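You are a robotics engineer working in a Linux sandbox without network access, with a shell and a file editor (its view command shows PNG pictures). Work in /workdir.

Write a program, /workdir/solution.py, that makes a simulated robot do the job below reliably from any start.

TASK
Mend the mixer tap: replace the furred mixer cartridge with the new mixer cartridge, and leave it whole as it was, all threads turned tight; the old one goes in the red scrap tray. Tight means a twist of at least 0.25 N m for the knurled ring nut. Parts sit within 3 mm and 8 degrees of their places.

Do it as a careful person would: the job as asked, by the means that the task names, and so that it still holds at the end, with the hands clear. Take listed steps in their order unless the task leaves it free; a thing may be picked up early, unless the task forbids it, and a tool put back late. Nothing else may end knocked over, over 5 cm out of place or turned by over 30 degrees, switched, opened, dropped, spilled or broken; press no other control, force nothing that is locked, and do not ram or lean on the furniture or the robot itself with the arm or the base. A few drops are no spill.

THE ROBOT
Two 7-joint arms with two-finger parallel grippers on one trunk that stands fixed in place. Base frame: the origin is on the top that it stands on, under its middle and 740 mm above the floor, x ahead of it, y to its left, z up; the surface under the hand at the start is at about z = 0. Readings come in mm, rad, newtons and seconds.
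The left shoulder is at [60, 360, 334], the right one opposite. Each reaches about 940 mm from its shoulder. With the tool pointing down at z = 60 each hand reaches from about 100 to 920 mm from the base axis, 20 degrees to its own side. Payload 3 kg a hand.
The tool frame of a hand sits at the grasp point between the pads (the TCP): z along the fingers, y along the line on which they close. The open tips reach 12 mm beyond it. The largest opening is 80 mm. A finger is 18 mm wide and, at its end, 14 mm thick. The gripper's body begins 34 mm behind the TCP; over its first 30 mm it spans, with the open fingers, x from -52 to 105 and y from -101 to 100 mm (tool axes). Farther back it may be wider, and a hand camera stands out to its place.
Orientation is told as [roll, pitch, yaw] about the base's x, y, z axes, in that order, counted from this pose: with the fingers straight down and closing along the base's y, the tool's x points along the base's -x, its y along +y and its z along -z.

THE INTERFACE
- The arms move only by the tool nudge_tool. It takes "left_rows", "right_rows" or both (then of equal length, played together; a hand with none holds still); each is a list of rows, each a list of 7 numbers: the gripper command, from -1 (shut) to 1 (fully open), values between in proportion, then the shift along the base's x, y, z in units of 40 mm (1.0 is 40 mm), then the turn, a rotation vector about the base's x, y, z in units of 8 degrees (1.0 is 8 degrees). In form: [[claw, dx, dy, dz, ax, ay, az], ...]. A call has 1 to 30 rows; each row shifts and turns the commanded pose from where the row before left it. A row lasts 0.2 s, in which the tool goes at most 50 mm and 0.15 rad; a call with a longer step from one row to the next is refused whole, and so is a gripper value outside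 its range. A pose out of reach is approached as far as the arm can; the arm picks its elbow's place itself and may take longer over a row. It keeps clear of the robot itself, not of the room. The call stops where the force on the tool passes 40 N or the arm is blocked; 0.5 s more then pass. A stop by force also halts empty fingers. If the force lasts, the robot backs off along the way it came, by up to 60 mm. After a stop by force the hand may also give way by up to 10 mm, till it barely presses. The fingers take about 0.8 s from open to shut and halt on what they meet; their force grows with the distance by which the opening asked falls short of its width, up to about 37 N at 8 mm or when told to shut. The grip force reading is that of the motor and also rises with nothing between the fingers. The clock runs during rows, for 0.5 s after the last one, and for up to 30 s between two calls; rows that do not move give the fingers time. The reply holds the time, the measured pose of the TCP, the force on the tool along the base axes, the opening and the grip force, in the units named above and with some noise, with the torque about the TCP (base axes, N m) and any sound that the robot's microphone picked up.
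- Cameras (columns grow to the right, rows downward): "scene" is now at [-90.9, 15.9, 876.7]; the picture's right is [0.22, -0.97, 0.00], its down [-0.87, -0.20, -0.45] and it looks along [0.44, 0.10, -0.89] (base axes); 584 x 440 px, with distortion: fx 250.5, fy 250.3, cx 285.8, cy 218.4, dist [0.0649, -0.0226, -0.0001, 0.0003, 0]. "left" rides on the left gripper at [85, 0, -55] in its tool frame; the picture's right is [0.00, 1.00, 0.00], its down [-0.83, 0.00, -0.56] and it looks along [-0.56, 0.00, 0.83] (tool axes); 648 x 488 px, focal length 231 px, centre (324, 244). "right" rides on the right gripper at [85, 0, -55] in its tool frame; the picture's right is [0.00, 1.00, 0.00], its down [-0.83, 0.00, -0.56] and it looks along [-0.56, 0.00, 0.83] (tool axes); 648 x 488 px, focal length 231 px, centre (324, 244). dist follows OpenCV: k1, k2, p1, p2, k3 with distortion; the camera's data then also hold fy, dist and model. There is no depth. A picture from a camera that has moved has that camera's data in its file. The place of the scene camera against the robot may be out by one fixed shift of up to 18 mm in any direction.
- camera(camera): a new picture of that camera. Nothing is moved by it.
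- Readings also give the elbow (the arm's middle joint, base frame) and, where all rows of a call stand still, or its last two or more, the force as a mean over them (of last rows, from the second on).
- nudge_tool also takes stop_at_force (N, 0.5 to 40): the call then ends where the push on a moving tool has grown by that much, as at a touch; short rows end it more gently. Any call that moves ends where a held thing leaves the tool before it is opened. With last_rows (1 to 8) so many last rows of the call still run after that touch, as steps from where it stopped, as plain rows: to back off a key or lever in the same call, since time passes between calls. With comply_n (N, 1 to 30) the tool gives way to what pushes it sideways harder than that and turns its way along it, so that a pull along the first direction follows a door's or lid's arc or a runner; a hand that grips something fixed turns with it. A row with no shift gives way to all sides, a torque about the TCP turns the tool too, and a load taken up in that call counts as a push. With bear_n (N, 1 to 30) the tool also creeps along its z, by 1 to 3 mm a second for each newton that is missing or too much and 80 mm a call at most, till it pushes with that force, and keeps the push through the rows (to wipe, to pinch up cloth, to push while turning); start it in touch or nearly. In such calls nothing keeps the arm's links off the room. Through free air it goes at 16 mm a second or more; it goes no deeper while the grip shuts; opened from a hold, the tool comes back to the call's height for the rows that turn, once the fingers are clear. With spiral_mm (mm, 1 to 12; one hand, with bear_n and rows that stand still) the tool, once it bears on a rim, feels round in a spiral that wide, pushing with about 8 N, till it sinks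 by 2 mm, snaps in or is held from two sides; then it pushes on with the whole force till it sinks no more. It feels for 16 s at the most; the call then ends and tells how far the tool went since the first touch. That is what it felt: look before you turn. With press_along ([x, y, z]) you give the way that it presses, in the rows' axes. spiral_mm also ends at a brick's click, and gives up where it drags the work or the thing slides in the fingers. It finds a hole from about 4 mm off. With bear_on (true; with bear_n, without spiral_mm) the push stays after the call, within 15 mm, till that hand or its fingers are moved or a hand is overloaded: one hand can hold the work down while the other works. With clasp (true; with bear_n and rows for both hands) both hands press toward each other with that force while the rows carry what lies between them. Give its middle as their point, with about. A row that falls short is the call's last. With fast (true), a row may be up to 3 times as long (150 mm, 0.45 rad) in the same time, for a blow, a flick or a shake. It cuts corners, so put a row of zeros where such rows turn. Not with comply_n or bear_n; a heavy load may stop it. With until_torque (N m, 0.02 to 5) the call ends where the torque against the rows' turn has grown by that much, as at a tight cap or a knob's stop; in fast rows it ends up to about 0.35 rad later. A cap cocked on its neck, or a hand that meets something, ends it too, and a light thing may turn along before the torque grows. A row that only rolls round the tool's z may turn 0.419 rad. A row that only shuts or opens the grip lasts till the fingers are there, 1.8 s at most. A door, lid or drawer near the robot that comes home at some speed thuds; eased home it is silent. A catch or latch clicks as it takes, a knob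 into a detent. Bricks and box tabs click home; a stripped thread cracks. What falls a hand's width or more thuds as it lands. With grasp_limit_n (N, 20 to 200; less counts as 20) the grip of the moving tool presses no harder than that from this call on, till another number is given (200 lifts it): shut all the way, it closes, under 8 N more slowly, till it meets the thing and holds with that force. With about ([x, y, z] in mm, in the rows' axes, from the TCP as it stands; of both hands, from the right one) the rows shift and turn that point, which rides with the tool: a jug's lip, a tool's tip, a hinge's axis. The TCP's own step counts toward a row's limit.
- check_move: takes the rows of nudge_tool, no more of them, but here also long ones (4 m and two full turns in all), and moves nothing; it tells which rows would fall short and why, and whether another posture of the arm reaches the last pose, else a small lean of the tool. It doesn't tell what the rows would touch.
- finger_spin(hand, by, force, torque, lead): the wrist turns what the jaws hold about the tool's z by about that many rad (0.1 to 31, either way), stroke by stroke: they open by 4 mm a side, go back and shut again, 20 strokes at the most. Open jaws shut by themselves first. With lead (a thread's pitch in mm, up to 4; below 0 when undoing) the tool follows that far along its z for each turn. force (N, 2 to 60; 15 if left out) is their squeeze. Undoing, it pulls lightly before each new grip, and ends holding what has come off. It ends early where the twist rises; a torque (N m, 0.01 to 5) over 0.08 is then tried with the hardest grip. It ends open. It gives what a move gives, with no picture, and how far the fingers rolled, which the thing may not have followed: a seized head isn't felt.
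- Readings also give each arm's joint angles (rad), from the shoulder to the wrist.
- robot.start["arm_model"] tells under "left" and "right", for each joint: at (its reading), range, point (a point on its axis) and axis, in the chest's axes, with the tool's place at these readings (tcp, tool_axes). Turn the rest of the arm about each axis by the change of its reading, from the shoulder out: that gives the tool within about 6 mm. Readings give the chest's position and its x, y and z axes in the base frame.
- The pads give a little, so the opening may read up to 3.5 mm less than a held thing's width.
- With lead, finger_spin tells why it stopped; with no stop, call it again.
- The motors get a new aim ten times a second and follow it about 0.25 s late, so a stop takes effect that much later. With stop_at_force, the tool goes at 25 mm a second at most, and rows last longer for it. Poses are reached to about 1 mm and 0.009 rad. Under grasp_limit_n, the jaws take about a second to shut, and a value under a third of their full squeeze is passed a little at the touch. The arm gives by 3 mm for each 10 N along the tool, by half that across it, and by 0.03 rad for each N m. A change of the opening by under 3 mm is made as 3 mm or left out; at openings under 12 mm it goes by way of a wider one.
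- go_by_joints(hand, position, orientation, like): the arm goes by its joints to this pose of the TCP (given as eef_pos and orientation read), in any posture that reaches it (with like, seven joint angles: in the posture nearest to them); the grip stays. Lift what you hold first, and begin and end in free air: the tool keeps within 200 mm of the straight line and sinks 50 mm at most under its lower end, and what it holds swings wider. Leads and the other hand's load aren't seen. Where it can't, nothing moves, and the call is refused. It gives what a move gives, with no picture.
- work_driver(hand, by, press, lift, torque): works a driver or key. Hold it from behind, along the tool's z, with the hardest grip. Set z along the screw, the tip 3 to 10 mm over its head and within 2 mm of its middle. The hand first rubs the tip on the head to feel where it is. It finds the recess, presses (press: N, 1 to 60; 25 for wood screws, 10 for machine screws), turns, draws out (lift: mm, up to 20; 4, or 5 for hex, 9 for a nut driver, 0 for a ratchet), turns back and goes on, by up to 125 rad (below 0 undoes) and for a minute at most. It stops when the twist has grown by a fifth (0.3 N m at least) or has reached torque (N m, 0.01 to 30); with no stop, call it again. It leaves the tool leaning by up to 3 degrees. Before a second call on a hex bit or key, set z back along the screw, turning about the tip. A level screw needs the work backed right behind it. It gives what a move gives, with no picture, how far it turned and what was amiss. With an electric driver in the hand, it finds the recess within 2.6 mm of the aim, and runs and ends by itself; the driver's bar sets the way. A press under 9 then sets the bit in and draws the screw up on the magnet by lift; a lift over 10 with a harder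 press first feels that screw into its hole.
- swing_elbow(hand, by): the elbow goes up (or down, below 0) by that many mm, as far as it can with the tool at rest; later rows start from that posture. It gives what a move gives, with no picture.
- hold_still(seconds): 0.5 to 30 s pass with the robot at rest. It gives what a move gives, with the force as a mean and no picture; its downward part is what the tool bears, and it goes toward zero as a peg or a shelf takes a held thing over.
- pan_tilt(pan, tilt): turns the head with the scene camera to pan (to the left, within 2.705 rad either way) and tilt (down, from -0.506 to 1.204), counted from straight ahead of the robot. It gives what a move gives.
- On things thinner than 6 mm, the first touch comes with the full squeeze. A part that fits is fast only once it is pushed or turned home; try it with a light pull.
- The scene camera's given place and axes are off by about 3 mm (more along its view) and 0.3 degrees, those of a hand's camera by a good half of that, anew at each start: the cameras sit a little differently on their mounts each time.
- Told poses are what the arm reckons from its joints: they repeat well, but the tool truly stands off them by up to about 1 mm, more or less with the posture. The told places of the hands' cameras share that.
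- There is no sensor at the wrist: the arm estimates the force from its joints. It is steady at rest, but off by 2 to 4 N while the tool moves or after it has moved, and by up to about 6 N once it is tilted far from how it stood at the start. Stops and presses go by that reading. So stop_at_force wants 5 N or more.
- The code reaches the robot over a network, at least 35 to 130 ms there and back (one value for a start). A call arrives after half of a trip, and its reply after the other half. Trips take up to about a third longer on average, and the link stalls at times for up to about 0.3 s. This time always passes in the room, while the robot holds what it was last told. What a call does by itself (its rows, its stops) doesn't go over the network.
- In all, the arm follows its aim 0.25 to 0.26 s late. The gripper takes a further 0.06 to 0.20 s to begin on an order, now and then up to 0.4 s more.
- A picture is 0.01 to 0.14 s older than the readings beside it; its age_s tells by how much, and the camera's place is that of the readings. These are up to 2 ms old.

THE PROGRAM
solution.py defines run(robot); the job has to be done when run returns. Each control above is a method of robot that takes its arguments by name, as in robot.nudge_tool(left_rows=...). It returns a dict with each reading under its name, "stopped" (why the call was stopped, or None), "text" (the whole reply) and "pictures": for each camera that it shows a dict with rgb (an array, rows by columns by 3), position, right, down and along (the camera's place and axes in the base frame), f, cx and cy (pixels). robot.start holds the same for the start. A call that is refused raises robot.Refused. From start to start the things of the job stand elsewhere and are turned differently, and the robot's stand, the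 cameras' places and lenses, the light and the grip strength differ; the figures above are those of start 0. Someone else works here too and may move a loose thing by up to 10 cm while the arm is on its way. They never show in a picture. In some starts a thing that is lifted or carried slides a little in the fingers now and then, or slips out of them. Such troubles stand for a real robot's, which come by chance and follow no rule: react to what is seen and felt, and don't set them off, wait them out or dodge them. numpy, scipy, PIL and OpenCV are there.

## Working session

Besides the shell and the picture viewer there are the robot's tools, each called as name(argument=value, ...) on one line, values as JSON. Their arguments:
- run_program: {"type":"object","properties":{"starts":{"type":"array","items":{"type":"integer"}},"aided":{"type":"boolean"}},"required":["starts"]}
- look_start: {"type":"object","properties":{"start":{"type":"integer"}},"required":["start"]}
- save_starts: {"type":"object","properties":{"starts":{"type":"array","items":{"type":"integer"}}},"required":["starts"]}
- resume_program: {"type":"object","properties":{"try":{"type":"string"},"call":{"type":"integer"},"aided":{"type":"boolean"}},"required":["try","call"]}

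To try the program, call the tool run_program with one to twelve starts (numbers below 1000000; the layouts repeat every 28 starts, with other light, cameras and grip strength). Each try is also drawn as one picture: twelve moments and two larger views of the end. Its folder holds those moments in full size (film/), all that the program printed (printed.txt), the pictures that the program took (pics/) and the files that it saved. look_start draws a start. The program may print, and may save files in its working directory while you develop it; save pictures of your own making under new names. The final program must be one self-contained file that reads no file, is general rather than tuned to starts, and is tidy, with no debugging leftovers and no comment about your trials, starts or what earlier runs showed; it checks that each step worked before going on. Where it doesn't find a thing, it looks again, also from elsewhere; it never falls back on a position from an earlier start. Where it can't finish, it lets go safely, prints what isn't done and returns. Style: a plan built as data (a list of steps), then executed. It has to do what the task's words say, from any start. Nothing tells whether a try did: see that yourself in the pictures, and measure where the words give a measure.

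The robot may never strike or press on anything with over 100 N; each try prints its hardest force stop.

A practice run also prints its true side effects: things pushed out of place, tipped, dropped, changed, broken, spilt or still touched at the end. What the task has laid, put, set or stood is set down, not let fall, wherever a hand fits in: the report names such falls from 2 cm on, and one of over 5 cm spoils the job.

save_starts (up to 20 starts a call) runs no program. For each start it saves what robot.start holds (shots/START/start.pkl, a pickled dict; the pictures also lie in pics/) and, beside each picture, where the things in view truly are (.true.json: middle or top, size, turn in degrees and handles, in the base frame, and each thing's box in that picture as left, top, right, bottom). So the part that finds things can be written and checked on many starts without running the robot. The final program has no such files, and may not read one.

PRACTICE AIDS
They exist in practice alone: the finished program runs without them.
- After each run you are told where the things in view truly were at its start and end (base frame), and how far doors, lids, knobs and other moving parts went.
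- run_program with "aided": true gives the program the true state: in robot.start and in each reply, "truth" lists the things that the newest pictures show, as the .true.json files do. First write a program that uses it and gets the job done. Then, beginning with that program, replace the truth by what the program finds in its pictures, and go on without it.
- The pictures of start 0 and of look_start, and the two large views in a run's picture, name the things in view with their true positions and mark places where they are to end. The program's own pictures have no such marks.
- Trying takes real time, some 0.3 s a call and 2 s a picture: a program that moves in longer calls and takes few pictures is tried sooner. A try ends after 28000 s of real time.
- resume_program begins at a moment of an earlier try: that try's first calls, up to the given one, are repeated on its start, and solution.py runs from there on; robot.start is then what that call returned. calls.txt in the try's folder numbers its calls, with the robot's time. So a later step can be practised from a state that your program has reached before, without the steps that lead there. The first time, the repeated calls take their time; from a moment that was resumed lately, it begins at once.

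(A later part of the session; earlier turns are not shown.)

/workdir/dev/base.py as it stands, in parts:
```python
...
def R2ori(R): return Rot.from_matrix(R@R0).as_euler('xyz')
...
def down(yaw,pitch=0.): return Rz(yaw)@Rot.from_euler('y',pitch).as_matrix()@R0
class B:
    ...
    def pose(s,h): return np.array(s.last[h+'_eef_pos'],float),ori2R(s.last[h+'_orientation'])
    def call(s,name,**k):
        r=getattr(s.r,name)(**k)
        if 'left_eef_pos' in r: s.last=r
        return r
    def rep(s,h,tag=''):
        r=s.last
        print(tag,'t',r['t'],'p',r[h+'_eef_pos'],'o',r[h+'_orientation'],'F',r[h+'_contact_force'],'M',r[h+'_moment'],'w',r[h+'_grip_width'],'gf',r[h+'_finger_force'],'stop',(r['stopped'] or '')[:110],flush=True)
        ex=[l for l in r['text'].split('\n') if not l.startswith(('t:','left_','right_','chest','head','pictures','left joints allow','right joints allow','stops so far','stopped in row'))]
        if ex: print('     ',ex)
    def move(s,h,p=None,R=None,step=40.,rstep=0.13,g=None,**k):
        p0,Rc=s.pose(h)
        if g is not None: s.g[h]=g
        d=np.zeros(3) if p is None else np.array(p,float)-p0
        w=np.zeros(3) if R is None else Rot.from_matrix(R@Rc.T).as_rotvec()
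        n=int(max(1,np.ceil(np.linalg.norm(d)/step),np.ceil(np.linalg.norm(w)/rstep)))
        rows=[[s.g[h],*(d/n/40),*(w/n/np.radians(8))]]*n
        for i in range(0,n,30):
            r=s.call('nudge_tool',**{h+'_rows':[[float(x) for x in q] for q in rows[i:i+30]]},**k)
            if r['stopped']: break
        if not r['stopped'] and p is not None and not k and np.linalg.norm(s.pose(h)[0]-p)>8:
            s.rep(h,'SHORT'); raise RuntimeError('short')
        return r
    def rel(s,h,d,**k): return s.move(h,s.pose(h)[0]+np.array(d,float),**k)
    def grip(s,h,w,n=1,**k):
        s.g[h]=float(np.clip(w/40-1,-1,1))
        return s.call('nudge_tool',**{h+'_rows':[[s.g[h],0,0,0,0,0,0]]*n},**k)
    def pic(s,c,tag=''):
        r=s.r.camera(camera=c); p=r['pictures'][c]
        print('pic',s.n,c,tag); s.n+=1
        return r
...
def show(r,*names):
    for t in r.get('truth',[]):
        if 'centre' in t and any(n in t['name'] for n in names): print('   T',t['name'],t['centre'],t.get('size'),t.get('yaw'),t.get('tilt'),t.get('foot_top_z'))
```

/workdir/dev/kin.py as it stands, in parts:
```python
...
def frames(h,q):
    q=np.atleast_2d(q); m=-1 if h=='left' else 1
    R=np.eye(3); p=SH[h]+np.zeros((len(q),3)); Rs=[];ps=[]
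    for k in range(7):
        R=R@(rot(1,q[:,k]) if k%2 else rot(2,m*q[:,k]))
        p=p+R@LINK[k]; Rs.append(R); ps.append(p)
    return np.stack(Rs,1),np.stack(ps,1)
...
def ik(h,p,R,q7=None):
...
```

```bash
cd /workdir; cat >> dev/kin.py <<'E'
def chain(a,b,r,n): return [(*(np.array(a)+(np.array(b,float)-a)*t),r) for t in np.linspace(0,1,n)]
BALLS={0:chain((0,0,0),(0,-75,0),56,3)+chain((0,-40,-70),(0,0,-150),58,2),
 1:chain((0,0,0),(0,75,0),56,3)+chain((0,45,70),(0,0,160),58,3),
 2:chain((-82.5,0,-110),(-40,30,-30),56,3)+chain((0,0,0),(0,58,0),55,2),
 3:chain((82.5,-58,-384),(0,0,-290),56,4)+[(0,0,-230,56)],
 4:chain((0,10,-190),(0,80,-120),48,3)+chain((0,85,-70),(0,80,0),46,2)+[(0,35,0,50)],
 5:chain((88,-8,0),(0,0,0),50,3)+[(0,0,-38,45),(0,0,45,45)],
 6:[(0,0,-122,46)]+chain((0,-72,-75),(0,72,-75),33,5)+chain((0,-80,-54),(0,80,-54),22,6)+[(50,0,-75,22),(85,0,-58,26)]}
def balls(h,q):
    Rs,ps=frames(h,q); m=np.array([1,-1 if h=='left' else 1,1]); C=[];r=[]
    for k,B in BALLS.items():
        B=np.array(B,float); C.append(ps[:,k,None]+np.einsum('nij,bj->nbi',Rs[:,k],B[:,:3]*m)); r.append(B[:,3])
    return np.concatenate(C,1),np.concatenate(r)
E
cat >> dev/base.py <<'E'
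def proj(p,X):
    X=np.asarray(X,float)-p['position']; z=X@p['along']; x=X@p['right']/z; y=X@p['down']/z
    if 'dist' in p:
        k=p['dist']; r2=x*x+y*y; f=1+k[0]*r2+k[1]*r2**2+k[4]*r2**3
        x,y=x*f+2*k[2]*x*y+k[3]*(r2+2*x*x),y*f+k[2]*(r2+2*y*y)+2*k[3]*x*y
    return np.stack([p['cx']+p['f']*x,p['cy']+p.get('fy',p['f'])*y],-1),z
E
cat > dev/t3.py <<'E'
import sys; sys.path.insert(0,'dev')
from kin import *; from base import *
L=pickle.load(open('runs/011_start9/log.pkl','rb'))
ims=[]
for c,p,ql,qr in L:
    im=p['rgb'].copy(); ov=np.zeros(im.shape[:2],np.uint8)
    for h,q in (('left',ql),('right',qr)):
        C,r=balls(h,q)
        for cc,rr in zip(C[0],r):
            v=cc-p['position']; d=np.linalg.norm(v); v/=d
            if d<rr+100: continue
            e1=np.cross(v,[.1,.2,1]); e1/=np.linalg.norm(e1); e2=np.cross(v,e1); t=np.linspace(0,6.28,24)[:,None]
            uv,z=proj(p,cc+rr*(np.cos(t)*e1+np.sin(t)*e2))
            if (z>d*.45).all(): cv2.fillPoly(ov,[uv.round().astype(np.int32)],1)
    cv2.drawContours(im,cv2.findContours(ov,cv2.RETR_LIST,cv2.CHAIN_APPROX_NONE)[0],-1,(255,0,255),1)
    for x in (0,-100,-200):
      for z in range(0,900,100):
        uv,d=proj(p,[x,0,z])
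        if d>50: cv2.circle(im,tuple(uv.round().astype(int).tolist()),2,(0,255,0) if x==0 else (0,255,255),-1)
    W=np.zeros((488,648,3),np.uint8); W[:im.shape[0],:im.shape[1]]=im if c=='scene' else im[::-1,::-1]; ims.append(W)
cv2.imwrite('m0.png',np.vstack([np.hstack(ims[i:i+3]) for i in (0,3,6)])[...,::-1])
E
python3 dev/t3.py
```

```text
(no output)
```

View /workdir/m0.png

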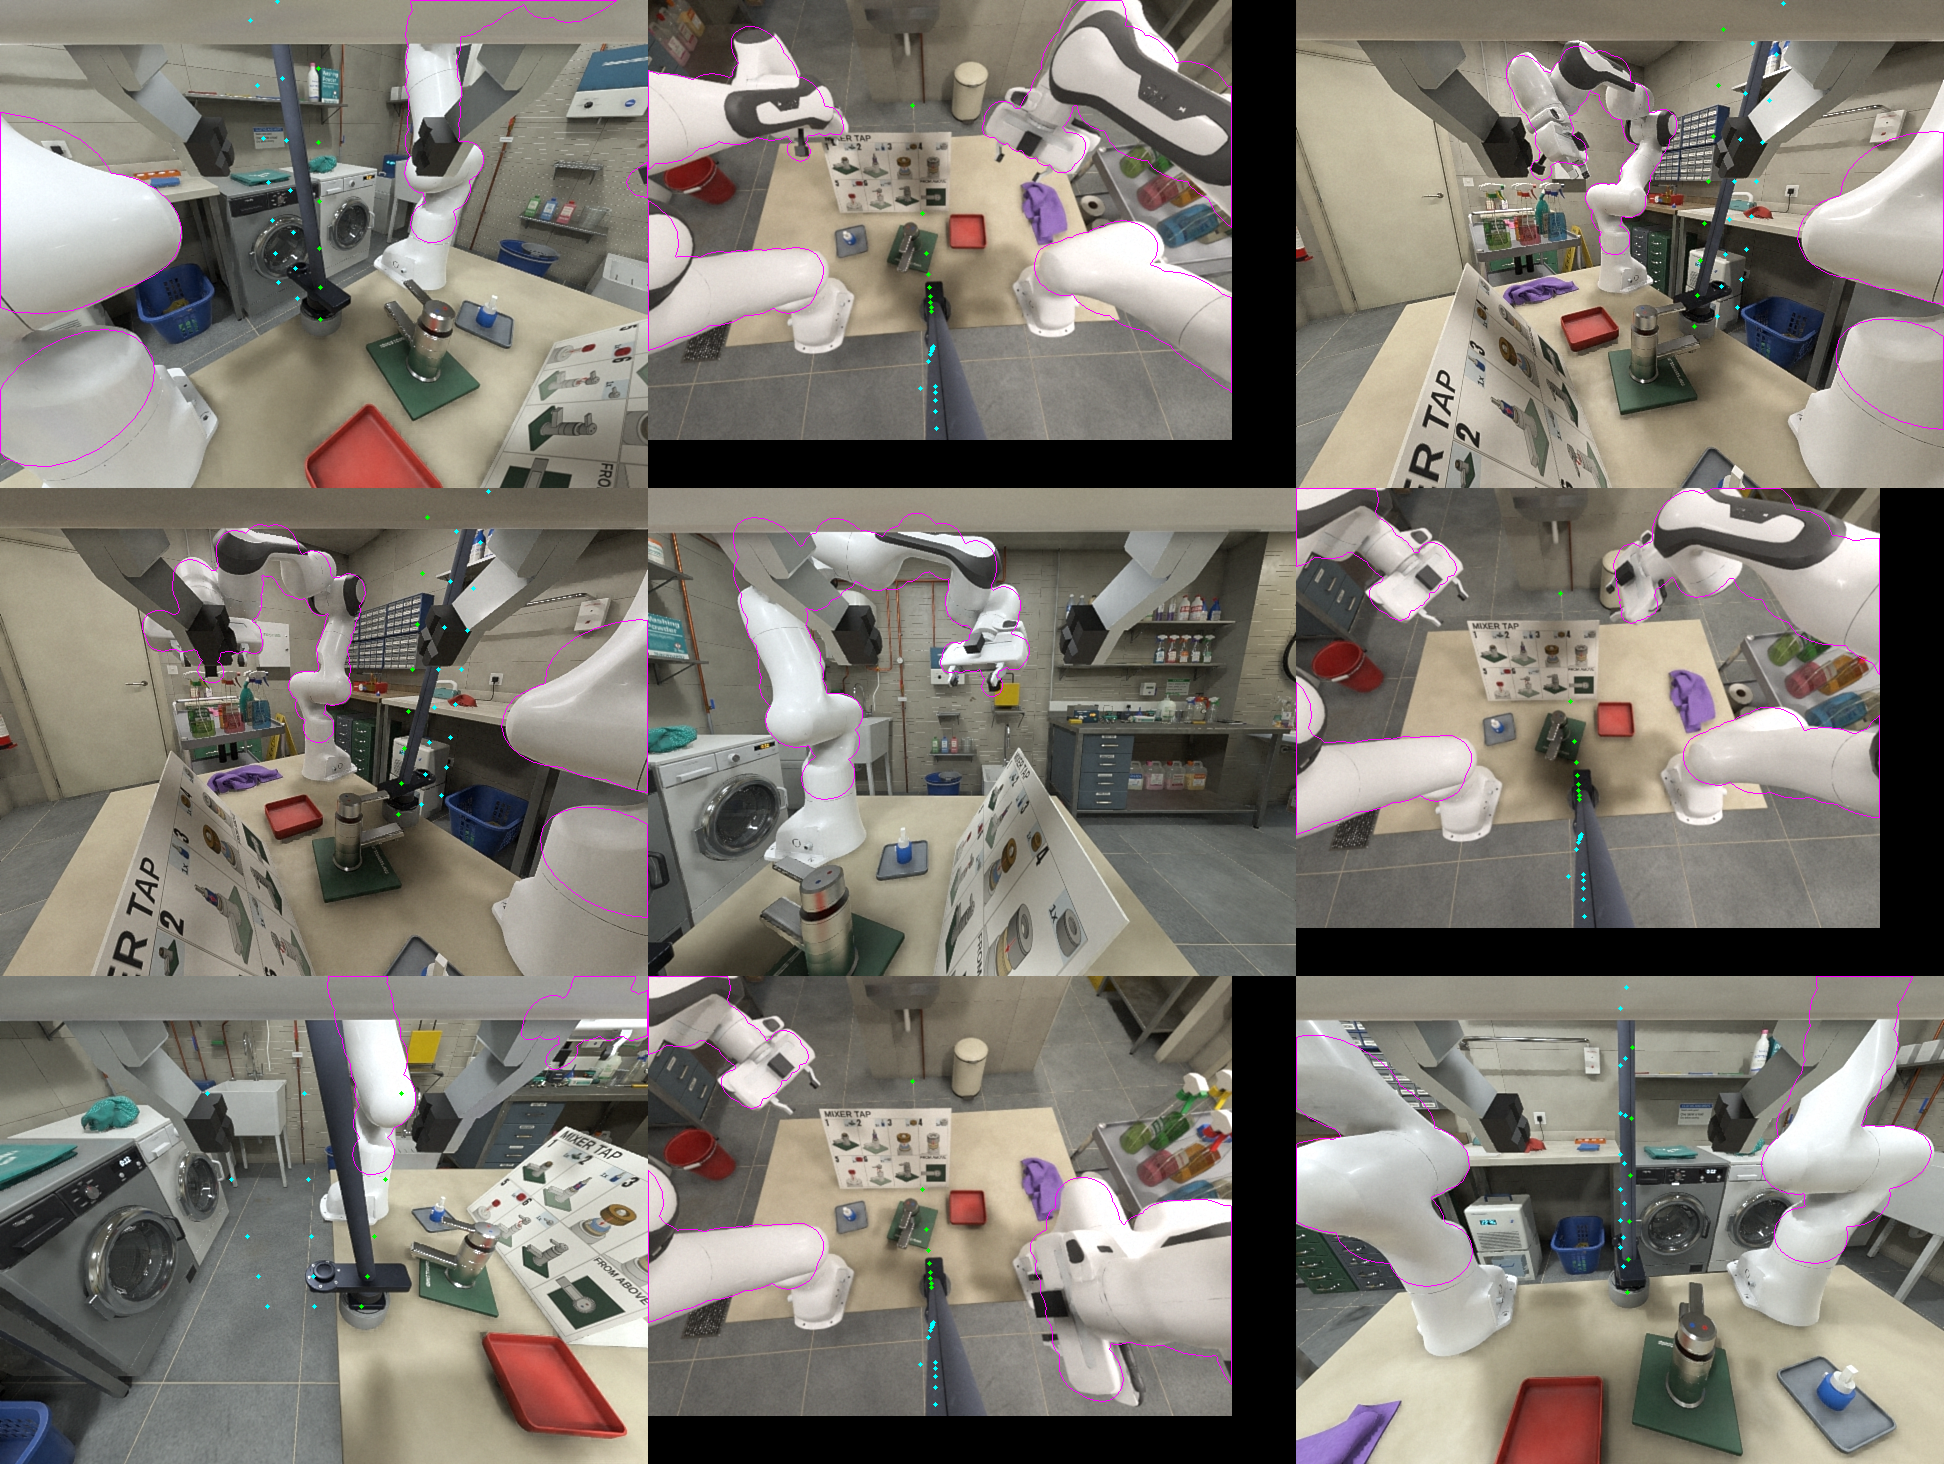

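```bash
cd /workdir; cat > dev/e6.py <<'E'
np.set_printoptions(precision=3,suppress=True,linewidth=150)
def run(robot):
    b=B(robot); b.g['right']=0
    h='right'
    yaw=np.radians(-109+90); R=down(yaw); c=np.array([228.2,63.])
    def J(h): return np.array(b.last[h+'_joint angles'])
    def gap():
        A,ra=balls('left',J('left')); C,rc=balls('right',J('right'))
        return (np.linalg.norm(A[0][:,None]-C[0][None],axis=2)-ra[:,None]-rc[None]).min()
    def gbj(p,R,be=0):
        Q=ik(h,np.array(p,float),R); q0=np.array(b.last[h+'_joint angles'])
        Rs,ps=frames(h,Q); k=np.argmin(np.abs(Q[:,4]-be)+0.05*np.abs(Q-q0).sum(1)); q=Q[k]
        b.call('go_by_joints',hand=h,position=[float(x) for x in p],orientation=list(map(float,R2ori(R))),like=list(map(float,q)))
        b.rep(h,'gbj'); print('   want',q,'\n   got ',J(h),gap())
    n=np.array([260.5,291.3]); Rn=down(np.radians(11))
    print(J('left'),gap())
    print(robot.check_move(right_rows=[[0,0,0,-.25,0,0,0]]*13)['text'])
    print(robot.check_move(right_rows=[[0,-.25,0.25,0,0,0,0]]*13)['text'])
    b.move(h,[*n,71],Rn,step=10); b.rep(h); print(J(h),gap()); b.pic(h)
    b.grip(h,0); b.rep(h,'grip'); b.move(h,[*n,200],Rn,step=20); r=b.pic(h); show(r,'new'); print(J(h),gap())
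    gbj([*c,200],R); b.move(h,[*c,178],R,step=10); b.rep(h); r=b.pic(h); show(r,'new')
    b.move(h,[*c,136],R,step=3,stop_at_force=7); b.rep(h,'insert'); r=b.pic(h); show(r,'new')
E
cat dev/kin.py dev/base.py dev/e6.py > solution.py
```

```text
(no output)
```

resume_program(try="010_start9", call=112, aided=true)

```text
start 9: the program ran to its end; ended at 298 s after 12 calls; force stops 0; side effects: mixer new is still touched; picture: runs/012_start9/film.png
truly, at the start (base frame, mm): mixer tap middle [202.0, 72.0, 53.0], turned -109.0 degrees; new mixer cartridge middle [259.0, 291.0, 44.0], turned -79.0 degrees; tap lever middle [201.0, 73.0, 150.0], turned -109.0 degrees; chrome shroud middle [228.0, 64.0, 109.0], turned -109.0 degrees; red scrap tray top [268.0, -136.0, 4.0], turned -94.0 degrees; leaflet middle [467.0, 129.0, 133.0], turned -93.0 degrees; grey spares tray middle [261.0, 291.0, 6.0], turned -79.0 degrees
truly, at the end (base frame, mm): mixer tap middle [202.0, 72.0, 53.0], turned -109.0 degrees; new mixer cartridge middle [227.0, 64.0, 142.0], turned -109.0 degrees; stop ring middle [432.0, -280.0, 5.0], turned -109.0 degrees; tap lever middle [482.0, -267.0, 18.0], turned -126.0 degrees; knurled ring nut middle [520.0, -139.0, 9.0], turned 70.0 degrees; chrome shroud middle [430.0, -189.0, 16.0], turned -109.0 degrees; furred mixer cartridge middle [267.0, -125.0, 44.0], turned -109.0 degrees; red scrap tray top [268.0, -136.0, 4.0], turned -94.0 degrees; red scrap tray middle [268.0, -136.0, 15.0], turned -94.0 degrees; grey spares tray middle [261.0, 291.0, 6.0], turned -79.0 degrees; leaflet middle [570.0, 125.0, 133.0], turned -70.0 degrees
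[ 0.003 -0.401  0.099  2.576  0.047  0.967  0.07 ] 31.440164146199635
every row is in reach
right hand would fall short: row 6, 7, 8, 9, 10, 11, 12, 13 (row 6: the arm would meet the other arm; short by 7.0 mm and 0.0 rad; no clear posture reaches the last pose from here)
 t 289.6 p [260.8, 291.2, 71.6] o [-0.002, 0.002, 0.196] F [-0.4, -0.7, 0.5] M [0.13, -0.21, 0.01] w 39.5 gf 0.0 stop 
[ 1.147  0.756  0.141  1.658 -0.141  0.74   1.161] 31.662954011036646
pic 0 right 
grip t 290.8 p [260.8, 291.1, 71.2] o [-0.002, 0.002, 0.196] F [-0.4, -1.0, 0.4] M [0.13, -0.21, 0.0] w 9.6 gf 36.1 stop 
pic 1 right 
   T new mixer cartridge [259.0, 291.0, 173.0] [35.0, 38.0, 79.0] -79.0 0 [133.0, 212.0]
[ 1.126  0.546  0.173  1.648 -0.106  0.96   1.141] 31.292895573662904
gbj t 295.1 p [228.3, 62.4, 200.1] o [0.001, 0.002, -0.33] F [0.6, 0.5, 0.0] M [-0.07, 0.02, -0.04] w 9.6 gf 36.3 stop 
   want [ 1.036 -0.064  0.157  2.528  0.016  0.677  1.512] 
   got  [ 1.052 -0.066  0.14   2.529  0.017  0.675  1.508] 130.73635337766927
 t 296.2 p [228.1, 64.3, 177.9] o [0.001, 0.002, -0.328] F [0.8, -0.4, -0.2] M [0.12, -0.04, -0.04] w 9.6 gf 35.8 stop 
pic 2 right 
   T new mixer cartridge [226.0, 65.0, 150.0] [35.0, 38.0, 79.0] -109.0 0 [110.0, 190.0]
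insert t 297.9 p [228.3, 63.1, 169.9] o [0.001, 0.002, -0.328] F [0.3, -1.7, -1.1] M [0.2, -0.09, -0.09] w 9.6 gf 35.6 stop stopped in row 5 (right hand): the force on the tool changed by as much as was asked; the commanded pose now l
pic 3 right 
   T new mixer cartridge [227.0, 64.0, 142.0] [35.0, 38.0, 79.0] -109.0 0 [103.0, 182.0]
```

```bash
cd /workdir; cat > dev/e8.py <<'E'
np.set_printoptions(precision=3,suppress=True,linewidth=150)
def run(robot):
    b=B(robot); b.g['right']=-1
    h='right'
    for i in range(6):
        r=b.call('nudge_tool',right_rows=[[-1,0,0,-1.5/40,0,0,0]]); b.rep(h,'push')
        if r[h+'_contact_force'][2]>10: break
    r=b.pic(h); show(r,'new','mixer tap')
    r=b.call('nudge_tool',right_rows=[[-1,0,0,0,0,0,0]]*10,bear_n=10,spiral_mm=3); b.rep(h,'spiral'); print(r['text'][-400:])
    r=b.pic(h); show(r,'new','mixer tap')
E
cat dev/kin.py dev/base.py dev/e8.py > solution.py
```

```text
(no output)
```

resume_program(try="012_start9", call=124, aided=true)

```text
start 9: the program ran to its end; ended at 321 s after 9 calls; force stops 0; side effects: mixer new is still touched; picture: runs/013_start9/film.png
truly, at the start (base frame, mm): mixer tap middle [202.0, 72.0, 53.0], turned -109.0 degrees; new mixer cartridge middle [259.0, 291.0, 44.0], turned -79.0 degrees; tap lever middle [201.0, 73.0, 150.0], turned -109.0 degrees; chrome shroud middle [228.0, 64.0, 109.0], turned -109.0 degrees; red scrap tray top [268.0, -136.0, 4.0], turned -94.0 degrees; leaflet middle [467.0, 129.0, 133.0], turned -93.0 degrees; grey spares tray middle [261.0, 291.0, 6.0], turned -79.0 degrees
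truly, at the end (base frame, mm): mixer tap middle [202.0, 72.0, 53.0], turned -109.0 degrees; new mixer cartridge middle [226.0, 63.0, 115.0], turned -109.0 degrees; stop ring middle [432.0, -280.0, 5.0], turned -109.0 degrees; tap lever middle [482.0, -267.0, 18.0], turned -126.0 degrees; knurled ring nut middle [520.0, -139.0, 9.0], turned 70.0 degrees; chrome shroud middle [430.0, -189.0, 16.0], turned -109.0 degrees; furred mixer cartridge middle [267.0, -125.0, 44.0], turned -109.0 degrees; red scrap tray top [268.0, -136.0, 4.0], turned -94.0 degrees; red scrap tray middle [268.0, -136.0, 15.0], turned -94.0 degrees; grey spares tray middle [261.0, 291.0, 6.0], turned -79.0 degrees; leaflet middle [570.0, 125.0, 133.0], turned -70.0 degrees
push t 298.8 p [228.2, 63.0, 168.8] o [0.002, 0.002, -0.328] F [1.0, -0.7, -0.1] M [0.15, 0.01, -0.03] w 9.6 gf 36.1 stop 
push t 299.6 p [228.1, 63.0, 167.5] o [0.002, 0.002, -0.328] F [0.4, -0.1, -0.8] M [0.06, -0.08, -0.05] w 9.6 gf 36.2 stop 
push t 300.3 p [228.2, 63.2, 165.8] o [0.002, 0.002, -0.328] F [0.4, 0.0, -0.3] M [0.06, -0.09, -0.01] w 9.6 gf 36.0 stop 
push t 301.1 p [228.2, 63.0, 164.4] o [0.002, 0.002, -0.328] F [-0.3, -0.6, 0.4] M [0.16, -0.22, 0.03] w 9.6 gf 35.9 stop 
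push t 301.9 p [228.1, 63.1, 163.1] o [0.002, 0.002, -0.328] F [0.5, 0.8, 0.4] M [-0.01, -0.13, 0.03] w 9.6 gf 35.3 stop 
push t 302.6 p [228.2, 63.0, 161.5] o [0.002, 0.002, -0.328] F [0.8, 0.3, 1.2] M [0.03, -0.06, 0.01] w 9.6 gf 35.8 stop 
pic 0 right 
   T mixer tap [202.0, 72.0, 53.0] [150.0, 185.0, 105.0] -109.0 0 [0.0, 105.0]
   T new mixer cartridge [226.0, 64.0, 134.0] [35.0, 38.0, 79.0] -109.0 0 [94.0, 173.0]
spiral t 320.9 p [228.1, 62.1, 142.3] o [0.007, -0.012, -0.332] F [0.4, 0.3, 9.0] M [0.01, 0.09, -0.13] w 9.6 gf 36.3 stop 
      ['the right tool went since the first touch: [-0.1, -1.0, -0.3]']
oint angles: [1.03, 0.075, 0.159, 2.557, -0.047, 0.504, 1.562]
right_elbow: [103.1, -262.8, 643.1]
right joints allow a turn about the tool's z of: [0.524, -5.236]
the right tool went since the first touch: [-0.1, -1.0, -0.3]
chest position: [0.1, -0.2, 334.0]
chest axes: [[1.0, 0.0, 0.0001], [0.0, 1.0, 0.0], [-0.0001, 0.0, 1.0]]
head pan, tilt: [-0.059, 1.119]
stops so far: 1, the hardest at 40 N
pic 1 right 
   T mixer tap [202.0, 72.0, 53.0] [150.0, 185.0, 105.0] -109.0 0 [0.0, 105.0]
   T new mixer cartridge [226.0, 63.0, 115.0] [35.0, 38.0, 79.0] -109.0 0 [75.0, 154.0]
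```

```bash
cd /workdir; cat > dev/e9.py <<'E'
np.set_printoptions(precision=3,suppress=True,linewidth=150)
def run(robot):
    b=B(robot); b.g['right']=-1
    h='right'
    yaw=np.radians(-109+90); R=down(yaw); c=np.array([227.8,62.3])
    def J(): return np.array(b.last[h+'_joint angles'])
    def rows(r,**k): return b.call('nudge_tool',right_rows=r,**k)
    b.grip(h,70); b.move(h,[*c,200],R)
    P=[520,-139.5]
    b.move(h,[*P,200],R); b.move(h,[*P,40],R); b.move(h,[*P,22],R,step=5); b.rep(h); b.grip(h,0); b.rep(h,'grip')
    b.move(h,[*P,200],R); b.move(h,[*c,200],R); print(J())
    rows([[-1,0,0,0,0,0,2.8]]*8); b.rep(h,'roll'); print(J())
    R=down(b.last[h+'_orientation'][2])
    b.move(h,[*c,185],R); b.move(h,[*c,150],R,step=5); b.move(h,[*c,138],R,step=5); b.rep(h); r=b.pic(h); show(r,'nut','new')
    b.move(h,[*c,120],R,step=2,stop_at_force=7); b.rep(h,'touch'); r=b.pic(h); show(r,'nut','new')
    for i in range(3):
        r=rows([[-1,0,0,0,0,0,-2.]]*8,bear_n=5); b.rep(h,'turn'); print(J())
        r=b.pic(h); show(r,'nut')
        b.grip(h,60); rows([[.5,0,0,0,0,0,2.]]*8); b.rep(h,'back'); print(J()); r=b.pic(h); show(r,'nut')
        b.grip(h,0); b.rep(h,'grip')
E
cat dev/kin.py dev/base.py dev/e9.py > solution.py
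```

```text
(no output)
```

resume_program(try="013_start9", call=133, aided=true)

```text
start 9: the program ran to its end; ended at 366 s after 33 calls; force stops 0; side effects: mixer nut is still touched; mixer new is still touched; picture: runs/014_start9/film.png
truly, at the start (base frame, mm): mixer tap middle [202.0, 72.0, 53.0], turned -109.0 degrees; new mixer cartridge middle [259.0, 291.0, 44.0], turned -79.0 degrees; tap lever middle [201.0, 73.0, 150.0], turned -109.0 degrees; chrome shroud middle [228.0, 64.0, 109.0], turned -109.0 degrees; red scrap tray top [268.0, -136.0, 4.0], turned -94.0 degrees; leaflet middle [467.0, 129.0, 133.0], turned -93.0 degrees; grey spares tray middle [261.0, 291.0, 6.0], turned -79.0 degrees
truly, at the end (base frame, mm): mixer tap middle [202.0, 72.0, 53.0], turned -109.0 degrees; new mixer cartridge middle [226.0, 63.0, 115.0], turned -106.0 degrees; knurled ring nut middle [228.0, 63.0, 111.0], turned -136.0 degrees; furred mixer cartridge middle [267.0, -125.0, 44.0], turned -109.0 degrees; red scrap tray top [268.0, -136.0, 4.0], turned -94.0 degrees; red scrap tray middle [268.0, -136.0, 15.0], turned -94.0 degrees; grey spares tray middle [261.0, 291.0, 6.0], turned -79.0 degrees; leaflet middle [570.0, 125.0, 133.0], turned -70.0 degrees
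0 0 [75.0, 154.0]
   T knurled ring nut [228.0, 63.0, 126.0] [49.0, 49.0, 18.0] -111.0 0 [117.0, 135.0]
touch t 343.5 p [228.2, 62.4, 125.2] o [0.004, 0.004, 2.782] F [0.6, 1.1, -1.8] M [0.0, -0.12, -0.06] w 48.1 gf 35.9 stop stopped in row 9 (right hand): the force on the tool changed by as much as was asked; the commanded pose now l
pic 1 right 
   T new mixer cartridge [226.0, 63.0, 115.0] [35.0, 38.0, 79.0] -109.0 0 [75.0, 154.0]
   T knurled ring nut [228.0, 63.0, 112.0] [49.0, 49.0, 18.0] -111.0 0 [103.0, 121.0]
turn t 345.7 p [228.0, 62.4, 124.7] o [0.003, 0.003, 0.543] F [3.5, -3.4, 6.5] M [0.12, -0.08, -0.07] w 48.1 gf 36.1 stop 
[ 1.293  0.122 -0.098  2.553  0.037  0.468  0.62 ]
pic 2 right 
   T knurled ring nut [228.0, 63.0, 112.0] [49.0, 49.0, 18.0] 121.0 0 [103.0, 120.0]
back t 349.4 p [227.4, 62.6, 123.2] o [0.002, -0.002, 2.789] F [-0.1, -0.1, 0.5] M [0.1, -0.08, -0.07] w 60.1 gf 0.3 stop 
[ 1.021  0.129  0.166  2.552 -0.044  0.466 -1.564]
pic 3 right 
   T knurled ring nut [228.0, 63.0, 112.0] [49.0, 49.0, 18.0] 121.0 0 [103.0, 120.0]
grip t 351.1 p [227.5, 62.8, 123.2] o [0.002, -0.002, 2.786] F [-0.3, 0.6, 1.2] M [0.01, -0.07, -0.1] w 48.1 gf 36.7 stop 
turn t 353.3 p [229.1, 62.8, 122.5] o [0.002, -0.002, 0.546] F [4.3, 2.1, 5.4] M [-0.13, -0.15, 0.03] w 48.1 gf 35.5 stop 
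[1.192 0.129 0.    2.552 0.002 0.459 0.644]
pic 4 right 
   T knurled ring nut [228.0, 63.0, 111.0] [49.0, 49.0, 18.0] -8.0 0 [102.0, 120.0]
back t 356.9 p [227.4, 63.2, 120.2] o [0.004, 0.0, 2.786] F [1.9, 0.1, 0.9] M [0.04, 0.01, -0.09] w 60.3 gf 0.1 stop 
[ 0.911  0.141  0.271  2.548 -0.086  0.461 -1.529]
pic 5 right 
   T knurled ring nut [228.0, 63.0, 111.0] [49.0, 49.0, 18.0] -8.0 0 [102.0, 120.0]
grip t 358.5 p [227.4, 63.0, 120.1] o [0.003, 0.0, 2.782] F [-0.3, 0.1, 0.6] M [0.04, -0.18, -0.1] w 48.4 gf 36.5 stop 
turn t 360.7 p [229.0, 63.0, 119.8] o [0.003, 0.0, 0.543] F [2.7, 2.9, 3.6] M [-0.09, -0.11, -0.07] w 48.4 gf 36.2 stop 
[ 1.108  0.138  0.079  2.552 -0.019  0.45   0.661]
pic 6 right 
   T knurled ring nut [228.0, 63.0, 111.0] [49.0, 49.0, 18.0] -136.0 0 [102.0, 119.0]
back t 364.3 p [227.8, 63.4, 119.9] o [-0.002, 0.0, 2.787] F [0.8, 1.5, 5.1] M [0.04, -0.11, -0.1] w 60.3 gf 0.1 stop 
[ 0.815  0.147  0.36   2.55  -0.117  0.454 -1.51 ]
pic 7 right 
   T knurled ring nut [228.0, 63.0, 111.0] [49.0, 49.0, 18.0] -136.0 0 [102.0, 119.0]
grip t 365.9 p [227.9, 62.7, 119.6] o [0.0, 0.0, 2.785] F [-0.6, -1.9, 5.2] M [0.02, 0.05, -0.13] w 48.4 gf 35.7 stop
```

```bash
cd /workdir; cat runs/014_start9/printed.txt | grep -v '^pic' | cut -c1-220 | head -22
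```

```text
 t 329.1 p [519.6, -139.0, 22.1] o [0.004, -0.002, -0.337] F [0.6, 0.5, 0.2] M [0.04, 0.0, -0.06] w 69.9 gf 0.1 stop 
grip t 330.7 p [519.6, -139.0, 21.9] o [0.004, -0.002, -0.337] F [0.4, 0.5, 0.2] M [0.06, 0.0, -0.04] w 48.1 gf 35.5 stop 
[ 0.979 -0.07   0.215  2.534  0.017  0.672  1.51 ]
roll t 337.2 p [227.9, 62.1, 200.1] o [0.007, -0.004, 2.782] F [0.3, 0.0, -0.1] M [0.07, -0.16, -0.19] w 48.1 gf 36.0 stop 
[ 1.049 -0.065  0.143  2.525  0.021  0.688 -1.606]
 t 341.1 p [228.3, 62.4, 138.8] o [0.005, 0.004, 2.784] F [0.2, 0.3, 0.8] M [-0.03, -0.1, -0.05] w 48.1 gf 35.9 stop 
   T new mixer cartridge [226.0, 63.0, 115.0] [35.0, 38.0, 79.0] -109.0 0 [75.0, 154.0]
   T knurled ring nut [228.0, 63.0, 126.0] [49.0, 49.0, 18.0] -111.0 0 [117.0, 135.0]
touch t 343.5 p [228.2, 62.4, 125.2] o [0.004, 0.004, 2.782] F [0.6, 1.1, -1.8] M [0.0, -0.12, -0.06] w 48.1 gf 35.9 stop stopped in row 9 (right hand): the force on the tool changed by as much as was asked; the commande
   T new mixer cartridge [226.0, 63.0, 115.0] [35.0, 38.0, 79.0] -109.0 0 [75.0, 154.0]
   T knurled ring nut [228.0, 63.0, 112.0] [49.0, 49.0, 18.0] -111.0 0 [103.0, 121.0]
turn t 345.7 p [228.0, 62.4, 124.7] o [0.003, 0.003, 0.543] F [3.5, -3.4, 6.5] M [0.12, -0.08, -0.07] w 48.1 gf 36.1 stop 
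[ 1.293  0.122 -0.098  2.553  0.037  0.468  0.62 ]
   T knurled ring nut [228.0, 63.0, 112.0] [49.0, 49.0, 18.0] 121.0 0 [103.0, 120.0]
back t 349.4 p [227.4, 62.6, 123.2] o [0.002, -0.002, 2.789] F [-0.1, -0.1, 0.5] M [0.1, -0.08, -0.07] w 60.1 gf 0.3 stop 
[ 1.021  0.129  0.166  2.552 -0.044  0.466 -1.564]
   T knurled ring nut [228.0, 63.0, 112.0] [49.0, 49.0, 18.0] 121.0 0 [103.0, 120.0]
grip t 351.1 p [227.5, 62.8, 123.2] o [0.002, -0.002, 2.786] F [-0.3, 0.6, 1.2] M [0.01, -0.07, -0.1] w 48.1 gf 36.7 stop 
turn t 353.3 p [229.1, 62.8, 122.5] o [0.002, -0.002, 0.546] F [4.3, 2.1, 5.4] M [-0.13, -0.15, 0.03] w 48.1 gf 35.5 stop 
[1.192 0.129 0.    2.552 0.002 0.459 0.644]
   T knurled ring nut [228.0, 63.0, 111.0] [49.0, 49.0, 18.0] -8.0 0 [102.0, 120.0]
back t 356.9 p [227.4, 63.2, 120.2] o [0.004, 0.0, 2.786] F [1.9, 0.1, 0.9] M [0.04, 0.01, -0.09] w 60.3 gf 0.1 stop 
```

```bash
cd /workdir; cat > dev/e10.py <<'E'
np.set_printoptions(precision=3,suppress=True,linewidth=150)
def run(robot):
    b=B(robot); b.g['right']=-1
    h='right'
    c=np.array([227.8,63.0])
    def J(): return np.array(b.last[h+'_joint angles'])
    def rows(r,**k): return b.call('nudge_tool',right_rows=r,**k)
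    b.grip(h,60); b.move(h,[*c,123]); b.move(h,[*c,122]);b.rep(h)
    for i in range(8):
        b.grip(h,0); b.rep(h,'grip')
        y0=b.last[h+'_orientation'][2]
        r=rows([[-1,0,0,-0.033/40,0,0,-1.]]*16,until_torque=0.35); b.rep(h,'turn'); st=r['stopped']
        r=b.pic(h); show(r,'nut','mixer tap')
        if st:
            b.call('hold_still',seconds=1); b.rep(h,'still')
            for k in range(5):
                r=rows([[-1,0,0,0,0,0,-.15]]); b.rep(h,'more')
                if abs(r[h+'_moment'][2])>0.7: break
            r=b.pic(h); show(r,'nut','mixer tap')
        b.grip(h,60); b.rep(h,'open');r=b.pic(h); show(r,'nut','mixer tap')
        b.move(h,[*c,121.5],down(2.785),rstep=0.14); b.rep(h,'back'); print(J())
        if st: break
E
cat dev/kin.py dev/base.py dev/e10.py > solution.py
```

```text
(no output)
```

resume_program(try="014_start9", call=166, aided=true)

```text
start 9: the program ran to its end; ended at 447 s after 52 calls; force stops 1, the hardest at 40 N; side effects: none; picture: runs/015_start9/film.png
truly, at the start (base frame, mm): mixer tap middle [202.0, 72.0, 53.0], turned -109.0 degrees; new mixer cartridge middle [259.0, 291.0, 44.0], turned -79.0 degrees; tap lever middle [201.0, 73.0, 150.0], turned -109.0 degrees; chrome shroud middle [228.0, 64.0, 109.0], turned -109.0 degrees; red scrap tray top [268.0, -136.0, 4.0], turned -94.0 degrees; leaflet middle [467.0, 129.0, 133.0], turned -93.0 degrees; grey spares tray middle [261.0, 291.0, 6.0], turned -79.0 degrees
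truly, at the end (base frame, mm): mixer tap middle [201.0, 76.0, 53.0], turned -112.0 degrees; new mixer cartridge middle [226.0, 66.0, 114.0], turned -116.0 degrees; knurled ring nut middle [227.0, 66.0, 108.0], turned -128.0 degrees; furred mixer cartridge middle [267.0, -125.0, 44.0], turned -109.0 degrees; red scrap tray top [268.0, -136.0, 4.0], turned -94.0 degrees; red scrap tray middle [268.0, -136.0, 15.0], turned -94.0 degrees; grey spares tray middle [261.0, 291.0, 6.0], turned -79.0 degrees; leaflet middle [570.0, 125.0, 133.0], turned -70.0 degrees
 [0.0, 105.0]
   T knurled ring nut [227.0, 66.0, 108.0] [49.0, 49.0, 18.0] -113.0 0 [99.0, 117.0]
open t 432.2 p [222.9, 63.4, 119.8] o [0.0, 0.005, 0.565] F [-0.1, 0.8, 2.3] M [0.05, -0.16, -0.09] w 60.3 gf 0.0 stop 
pic 11 right 
   T mixer tap [201.0, 76.0, 53.0] [150.0, 185.0, 105.0] -112.0 0 [0.0, 105.0]
   T knurled ring nut [227.0, 66.0, 108.0] [49.0, 49.0, 18.0] -114.0 0 [99.0, 116.0]
back t 436.1 p [232.7, 63.5, 122.0] o [0.002, -0.002, 2.772] F [0.1, -0.3, 0.3] M [0.11, 0.04, -0.13] w 60.3 gf 0.0 stop 
[ 0.513  0.173  0.637  2.538 -0.22   0.476 -1.431]
grip t 437.7 p [233.0, 63.8, 122.8] o [0.002, -0.002, 2.77] F [0.8, 0.7, -0.2] M [-0.08, 0.04, -0.22] w 47.8 gf 35.7 stop 
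turn t 438.9 p [232.0, 62.5, 122.7] o [0.002, -0.002, 2.538] F [-0.4, 0.2, 1.0] M [0.19, -0.24, -0.36] w 47.8 gf 35.2 stop stopped in row 3 (right hand): the torque grew by the amount asked; the commanded pose is now the measured one
pic 12 right 
   T mixer tap [201.0, 76.0, 53.0] [150.0, 185.0, 105.0] -112.0 0 [0.0, 105.0]
   T knurled ring nut [227.0, 66.0, 108.0] [49.0, 49.0, 18.0] -124.0 0 [99.0, 116.0]
still t 440.6 p [232.0, 62.6, 122.7] o [0.002, -0.002, 2.543] F [-0.6, -0.7, 2.3] M [0.1, -0.21, -0.27] w 47.8 gf 35.4 stop 
more t 441.3 p [231.9, 62.5, 122.7] o [0.001, -0.002, 2.536] F [-0.2, -0.7, 0.6] M [0.14, -0.25, 0.14] w 47.8 gf 35.6 stop 
more t 442.1 p [231.9, 62.4, 122.7] o [0.002, -0.002, 2.513] F [-0.7, -1.6, 1.7] M [0.15, -0.22, 0.15] w 47.8 gf 35.8 stop 
more t 442.8 p [231.8, 62.4, 122.7] o [0.002, -0.002, 2.496] F [0.8, -0.8, 1.0] M [0.11, -0.05, 0.24] w 47.8 gf 35.0 stop 
more t 443.6 p [231.7, 62.3, 122.7] o [0.002, -0.002, 2.478] F [-0.2, -0.2, 0.4] M [0.03, -0.18, 0.29] w 47.8 gf 35.3 stop 
more t 444.4 p [231.7, 62.1, 122.7] o [0.002, -0.002, 2.456] F [-0.1, -1.8, 0.8] M [0.14, -0.17, 0.33] w 47.8 gf 35.4 stop 
pic 13 right 
   T mixer tap [201.0, 76.0, 53.0] [150.0, 185.0, 105.0] -112.0 0 [0.0, 105.0]
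   T knurled ring nut [227.0, 66.0, 108.0] [49.0, 49.0, 18.0] -128.0 0 [99.0, 116.0]
open t 445.4 p [231.8, 62.3, 122.7] o [0.002, -0.002, 2.443] F [-0.2, -0.3, -0.1] M [0.11, -0.14, -0.15] w 59.8 gf 0.0 stop 
pic 14 right 
   T mixer tap [201.0, 76.0, 53.0] [150.0, 185.0, 105.0] -112.0 0 [0.0, 105.0]
   T knurled ring nut [227.0, 66.0, 108.0] [49.0, 49.0, 18.0] -128.0 0 [99.0, 116.0]
back t 446.7 p [228.0, 62.7, 121.9] o [0.002, 0.0, 2.786] F [0.3, 0.1, 0.5] M [0.23, -0.06, -0.15] w 59.8 gf 0.0 stop 
[ 0.511  0.168  0.648  2.546 -0.223  0.473 -1.435]
```

```bash
cd /workdir; cat runs/015_start9/printed.txt | grep -v '^pic' | grep 'turn\|nut' | cut -c1-220 | head -16
```

```text
turn t 374.6 p [229.1, 63.0, 121.1] o [0.0, -0.002, 0.543] F [5.1, 0.7, 0.0] M [0.11, -0.22, -0.14] w 48.4 gf 36.0 stop 
   T knurled ring nut [228.0, 63.0, 110.0] [49.0, 49.0, 18.0] 96.0 0 [101.0, 119.0]
   T knurled ring nut [228.0, 63.0, 110.0] [49.0, 49.0, 18.0] 95.0 0 [101.0, 119.0]
turn t 385.7 p [229.8, 63.1, 121.3] o [0.0, 0.0, 0.551] F [11.6, 0.8, 0.8] M [0.09, -0.14, -0.03] w 48.1 gf 35.7 stop 
   T knurled ring nut [228.0, 62.0, 110.0] [49.0, 49.0, 18.0] -33.0 0 [101.0, 118.0]
   T knurled ring nut [228.0, 62.0, 110.0] [49.0, 49.0, 18.0] -33.0 0 [101.0, 118.0]
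turn t 396.4 p [229.0, 62.0, 122.5] o [-0.007, 0.003, 0.551] F [13.7, -2.0, 0.4] M [-0.14, -0.26, -0.06] w 48.4 gf 35.7 stop 
   T knurled ring nut [226.0, 60.0, 110.0] [49.0, 49.0, 18.0] -162.0 1 [101.0, 119.0]
   T knurled ring nut [228.0, 60.0, 109.0] [49.0, 49.0, 18.0] -162.0 0 [100.0, 118.0]
turn t 408.4 p [224.2, 62.3, 121.3] o [-0.004, -0.004, 0.564] F [11.4, -7.3, 0.1] M [0.0, 0.02, 0.0] w 47.8 gf 35.6 stop 
   T knurled ring nut [217.0, 58.0, 110.0] [49.0, 49.0, 18.0] 75.0 1 [100.0, 119.0]
   T knurled ring nut [218.0, 57.0, 109.0] [49.0, 49.0, 18.0] 75.0 0 [100.0, 117.0]
turn t 419.7 p [221.6, 62.8, 119.8] o [0.002, 0.0, 0.56] F [0.7, -1.9, 0.4] M [-0.28, -0.13, -0.11] w 48.1 gf 36.2 stop 
   T knurled ring nut [222.0, 63.0, 108.0] [49.0, 49.0, 18.0] 14.0 0 [100.0, 117.0]
   T knurled ring nut [222.0, 63.0, 108.0] [49.0, 49.0, 18.0] 14.0 0 [100.0, 117.0]
turn t 430.7 p [223.0, 63.3, 119.4] o [0.0, 0.007, 0.566] F [-13.5, -2.6, 0.6] M [0.26, -0.27, 0.11] w 48.1 gf 35.3 stop 
```

```bash
cd /workdir; cat runs/015_start9/printed.txt | grep -v '^pic' | grep -v '^   T\|^\[' | cut -c1-150 | head -26
```

```text
 t 368.8 p [227.1, 63.7, 122.2] o [0.0, 0.0, 2.785] F [-0.3, 1.5, -0.4] M [-0.05, -0.17, -0.16] w 60.3 gf 0.0 stop 
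grip t 370.5 p [227.3, 63.0, 121.6] o [0.001, 0.0, 2.785] F [-1.2, -0.1, 0.8] M [0.09, -0.2, -0.17] w 48.4 gf 35.6 stop 
turn t 374.6 p [229.1, 63.0, 121.1] o [0.0, -0.002, 0.543] F [5.1, 0.7, 0.0] M [0.11, -0.22, -0.14] w 48.4 gf 36.0 stop 
open t 376.1 p [229.1, 63.1, 121.1] o [0.0, -0.002, 0.541] F [-1.0, 0.1, -0.1] M [0.11, -0.19, -0.15] w 60.3 gf 0.1 stop 
back t 380.2 p [226.1, 63.6, 122.0] o [0.002, 0.0, 2.791] F [0.1, 0.9, -0.5] M [-0.04, -0.09, -0.08] w 60.3 gf 0.1 stop 
grip t 381.9 p [226.0, 63.4, 121.9] o [0.002, 0.007, 2.789] F [-0.5, 0.1, 0.7] M [0.03, -0.15, -0.12] w 48.1 gf 35.9 stop 
turn t 385.7 p [229.8, 63.1, 121.3] o [0.0, 0.0, 0.551] F [11.6, 0.8, 0.8] M [0.09, -0.14, -0.03] w 48.1 gf 35.7 stop 
open t 387.1 p [229.9, 63.0, 121.2] o [0.0, 0.0, 0.55] F [0.2, -0.3, 1.2] M [0.14, -0.02, -0.05] w 60.3 gf 0.0 stop 
back t 391.0 p [224.8, 63.7, 121.9] o [0.005, 0.004, 2.794] F [0.3, -1.4, 0.6] M [0.24, 0.0, -0.02] w 60.3 gf 0.1 stop 
grip t 392.5 p [224.7, 63.5, 121.8] o [0.005, 0.002, 2.792] F [0.2, -0.9, 0.4] M [0.18, -0.06, 0.0] w 48.4 gf 35.6 stop 
turn t 396.4 p [229.0, 62.0, 122.5] o [-0.007, 0.003, 0.551] F [13.7, -2.0, 0.4] M [-0.14, -0.26, -0.06] w 48.4 gf 35.7 stop 
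open t 398.5 p [230.8, 61.3, 121.1] o [-0.002, 0.004, 0.543] F [-0.6, 1.4, 1.4] M [-0.1, -0.09, -0.13] w 60.3 gf 0.1 stop 
back t 402.6 p [220.8, 65.4, 121.7] o [0.002, 0.0, 2.801] F [0.1, 0.5, 0.6] M [-0.04, -0.17, -0.11] w 60.3 gf 0.0 stop 
grip t 404.2 p [219.7, 62.6, 120.7] o [0.009, -0.003, 2.795] F [-2.6, -8.4, 0.0] M [0.11, -0.16, -0.13] w 48.1 gf 35.8 stop 
turn t 408.4 p [224.2, 62.3, 121.3] o [-0.004, -0.004, 0.564] F [11.4, -7.3, 0.1] M [0.0, 0.02, 0.0] w 47.8 gf 35.6 stop 
open t 410.3 p [225.8, 61.6, 120.1] o [0.001, -0.002, 0.558] F [-0.7, -0.1, 0.9] M [0.07, -0.04, -0.1] w 59.8 gf 0.1 stop 
back t 414.1 p [220.3, 62.9, 122.2] o [0.012, 0.005, 2.798] F [-5.1, -7.6, -0.1] M [-0.02, -0.06, -0.17] w 61.1 gf 4.6 stop 
grip t 415.2 p [221.7, 62.8, 120.3] o [0.002, 0.0, 2.796] F [-0.9, -1.6, 0.2] M [0.21, -0.08, -0.11] w 48.1 gf 36.1 stop stopped in row 1 (right hand)
turn t 419.7 p [221.6, 62.8, 119.8] o [0.002, 0.0, 0.56] F [0.7, -1.9, 0.4] M [-0.28, -0.13, -0.11] w 48.1 gf 36.2 stop 
open t 420.8 p [222.0, 63.8, 121.1] o [0.007, 0.0, 0.559] F [-0.5, 1.3, 0.1] M [-0.02, -0.1, -0.12] w 60.1 gf 0.1 stop 
back t 424.7 p [228.6, 63.8, 120.7] o [0.004, 0.004, 2.786] F [-0.4, -1.0, 0.8] M [0.12, -0.14, -0.07] w 60.1 gf 0.1 stop 
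grip t 426.2 p [227.4, 60.9, 119.8] o [0.005, -0.002, 2.789] F [-1.8, -8.7, 0.7] M [0.01, 0.09, -0.02] w 48.4 gf 35.4 stop 
turn t 430.7 p [223.0, 63.3, 119.4] o [0.0, 0.007, 0.566] F [-13.5, -2.6, 0.6] M [0.26, -0.27, 0.11] w 48.1 gf 35.3 stop 
open t 432.2 p [222.9, 63.4, 119.8] o [0.0, 0.005, 0.565] F [-0.1, 0.8, 2.3] M [0.05, -0.16, -0.09] w 60.3 gf 0.0 stop 
back t 436.1 p [232.7, 63.5, 122.0] o [0.002, -0.002, 2.772] F [0.1, -0.3, 0.3] M [0.11, 0.04, -0.13] w 60.3 gf 0.0 stop 
grip t 437.7 p [233.0, 63.8, 122.8] o [0.002, -0.002, 2.77] F [0.8, 0.7, -0.2] M [-0.08, 0.04, -0.22] w 47.8 gf 35.7 stop 
```

```bash
cd /workdir; python3 - <<'E'
s=open('dev/base.py').read()
a=s.index("    def move(s,h"); e=s.index("    def rel(s,h")
s=s[:a]+'''    def move(s,h,p=None,R=None,step=40.,rstep=0.13,g=None,**k):
        if not hasattr(s,'cmd'): s.cmd={x:s.pose(x) for x in ('left','right')}
        p0,Rc=s.cmd[h]
        if g is not None: s.g[h]=g
        d=np.zeros(3) if p is None else np.array(p,float)-p0
        w=np.zeros(3) if R is None else Rot.from_matrix(R@Rc.T).as_rotvec()
        n=int(max(1,np.ceil(np.linalg.norm(d)/step),np.ceil(np.linalg.norm(w)/rstep)))
        rows=[[s.g[h],*(d/n/40),*(w/n/np.radians(8))]]*n
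        for i in range(0,n,30):
            r=s.call('nudge_tool',**{h+'_rows':[[float(x) for x in q] for q in rows[i:i+30]]},**k)
            if r['stopped']: break
        s.cmd[h]=(p0+d,Rot.from_rotvec(w).as_matrix()@Rc)
        if r['stopped']:
            if "row's line" in r['stopped']: s.cmd[h]=(p0+d*((s.pose(h)[0]-p0)@d/(d@d)),s.cmd[h][1])
            else: s.cmd[h]=s.pose(h)
        if not r['stopped'] and p is not None and not k and np.linalg.norm(s.pose(h)[0]-p)>12:
            s.rep(h,'SHORT'); raise RuntimeError('short')
        return r
'''+s[e:].replace("s.move(h,s.pose(h)[0]+","s.move(h,s.cmd[h][0]+")
open('dev/base.py','w').write(s)
E
cat > dev/e11.py <<'E'
np.set_printoptions(precision=3,suppress=True,linewidth=150)
def run(robot):
    b=B(robot); b.g['right']=.8
    h='right'
    c=np.array([227.2,65.6]); R=down(np.radians(-19))
    b.move(h,[*c,200]); b.move(h,None,down(1.2)); b.move(h,None,R); b.rep(h)
    def fetch(P,z,w,R):
        b.grip(h,w); b.move(h,[*P,200],R); b.move(h,[*P,z+20],R); b.move(h,[*P,z],R,step=5); b.rep(h); b.grip(h,0); b.rep(h,'grip')
        b.move(h,[*P,200],R)
    def fit(R,z0,z1,name,fmax,w):
        b.move(h,[*c,200],R); b.move(h,[*c,z0],R,step=5); b.rep(h); r=b.pic(h); show(r,name,'new')
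        b.move(h,[*c,z1],R,step=2,stop_at_force=7); b.rep(h,'touch'); r=b.pic(h); show(r,name)
        for i in range(12):
            r=b.rel(h,[0,0,-1.2]); b.rep(h,'push')
            if r[h+'_contact_force'][2]>fmax: break
        r=b.pic(h); show(r,name)
        b.grip(h,w); b.rep(h,'open'); b.move(h,[*c,200]); r=b.pic(h); show(r,name,'mixer tap','new')
    fetch([430.3,-189.3],27,75,R); fit(R,150,115,'shroud',20,75)
    fetch([431.8,-279.8],13,40,R); fit(down(np.radians(-26)),168,130,'stop ring',25,40)
    a=np.radians(-126-90); P=np.array([482,-267])-27.5*np.array([np.cos(a),np.sin(a)])
    fetch(P,20,70,down(np.radians(-36))); fit(down(np.radians(-25)),180,145,'lever',12,70)
E
cat dev/kin.py dev/base.py dev/e11.py > solution.py
```

```text
(no output)
```

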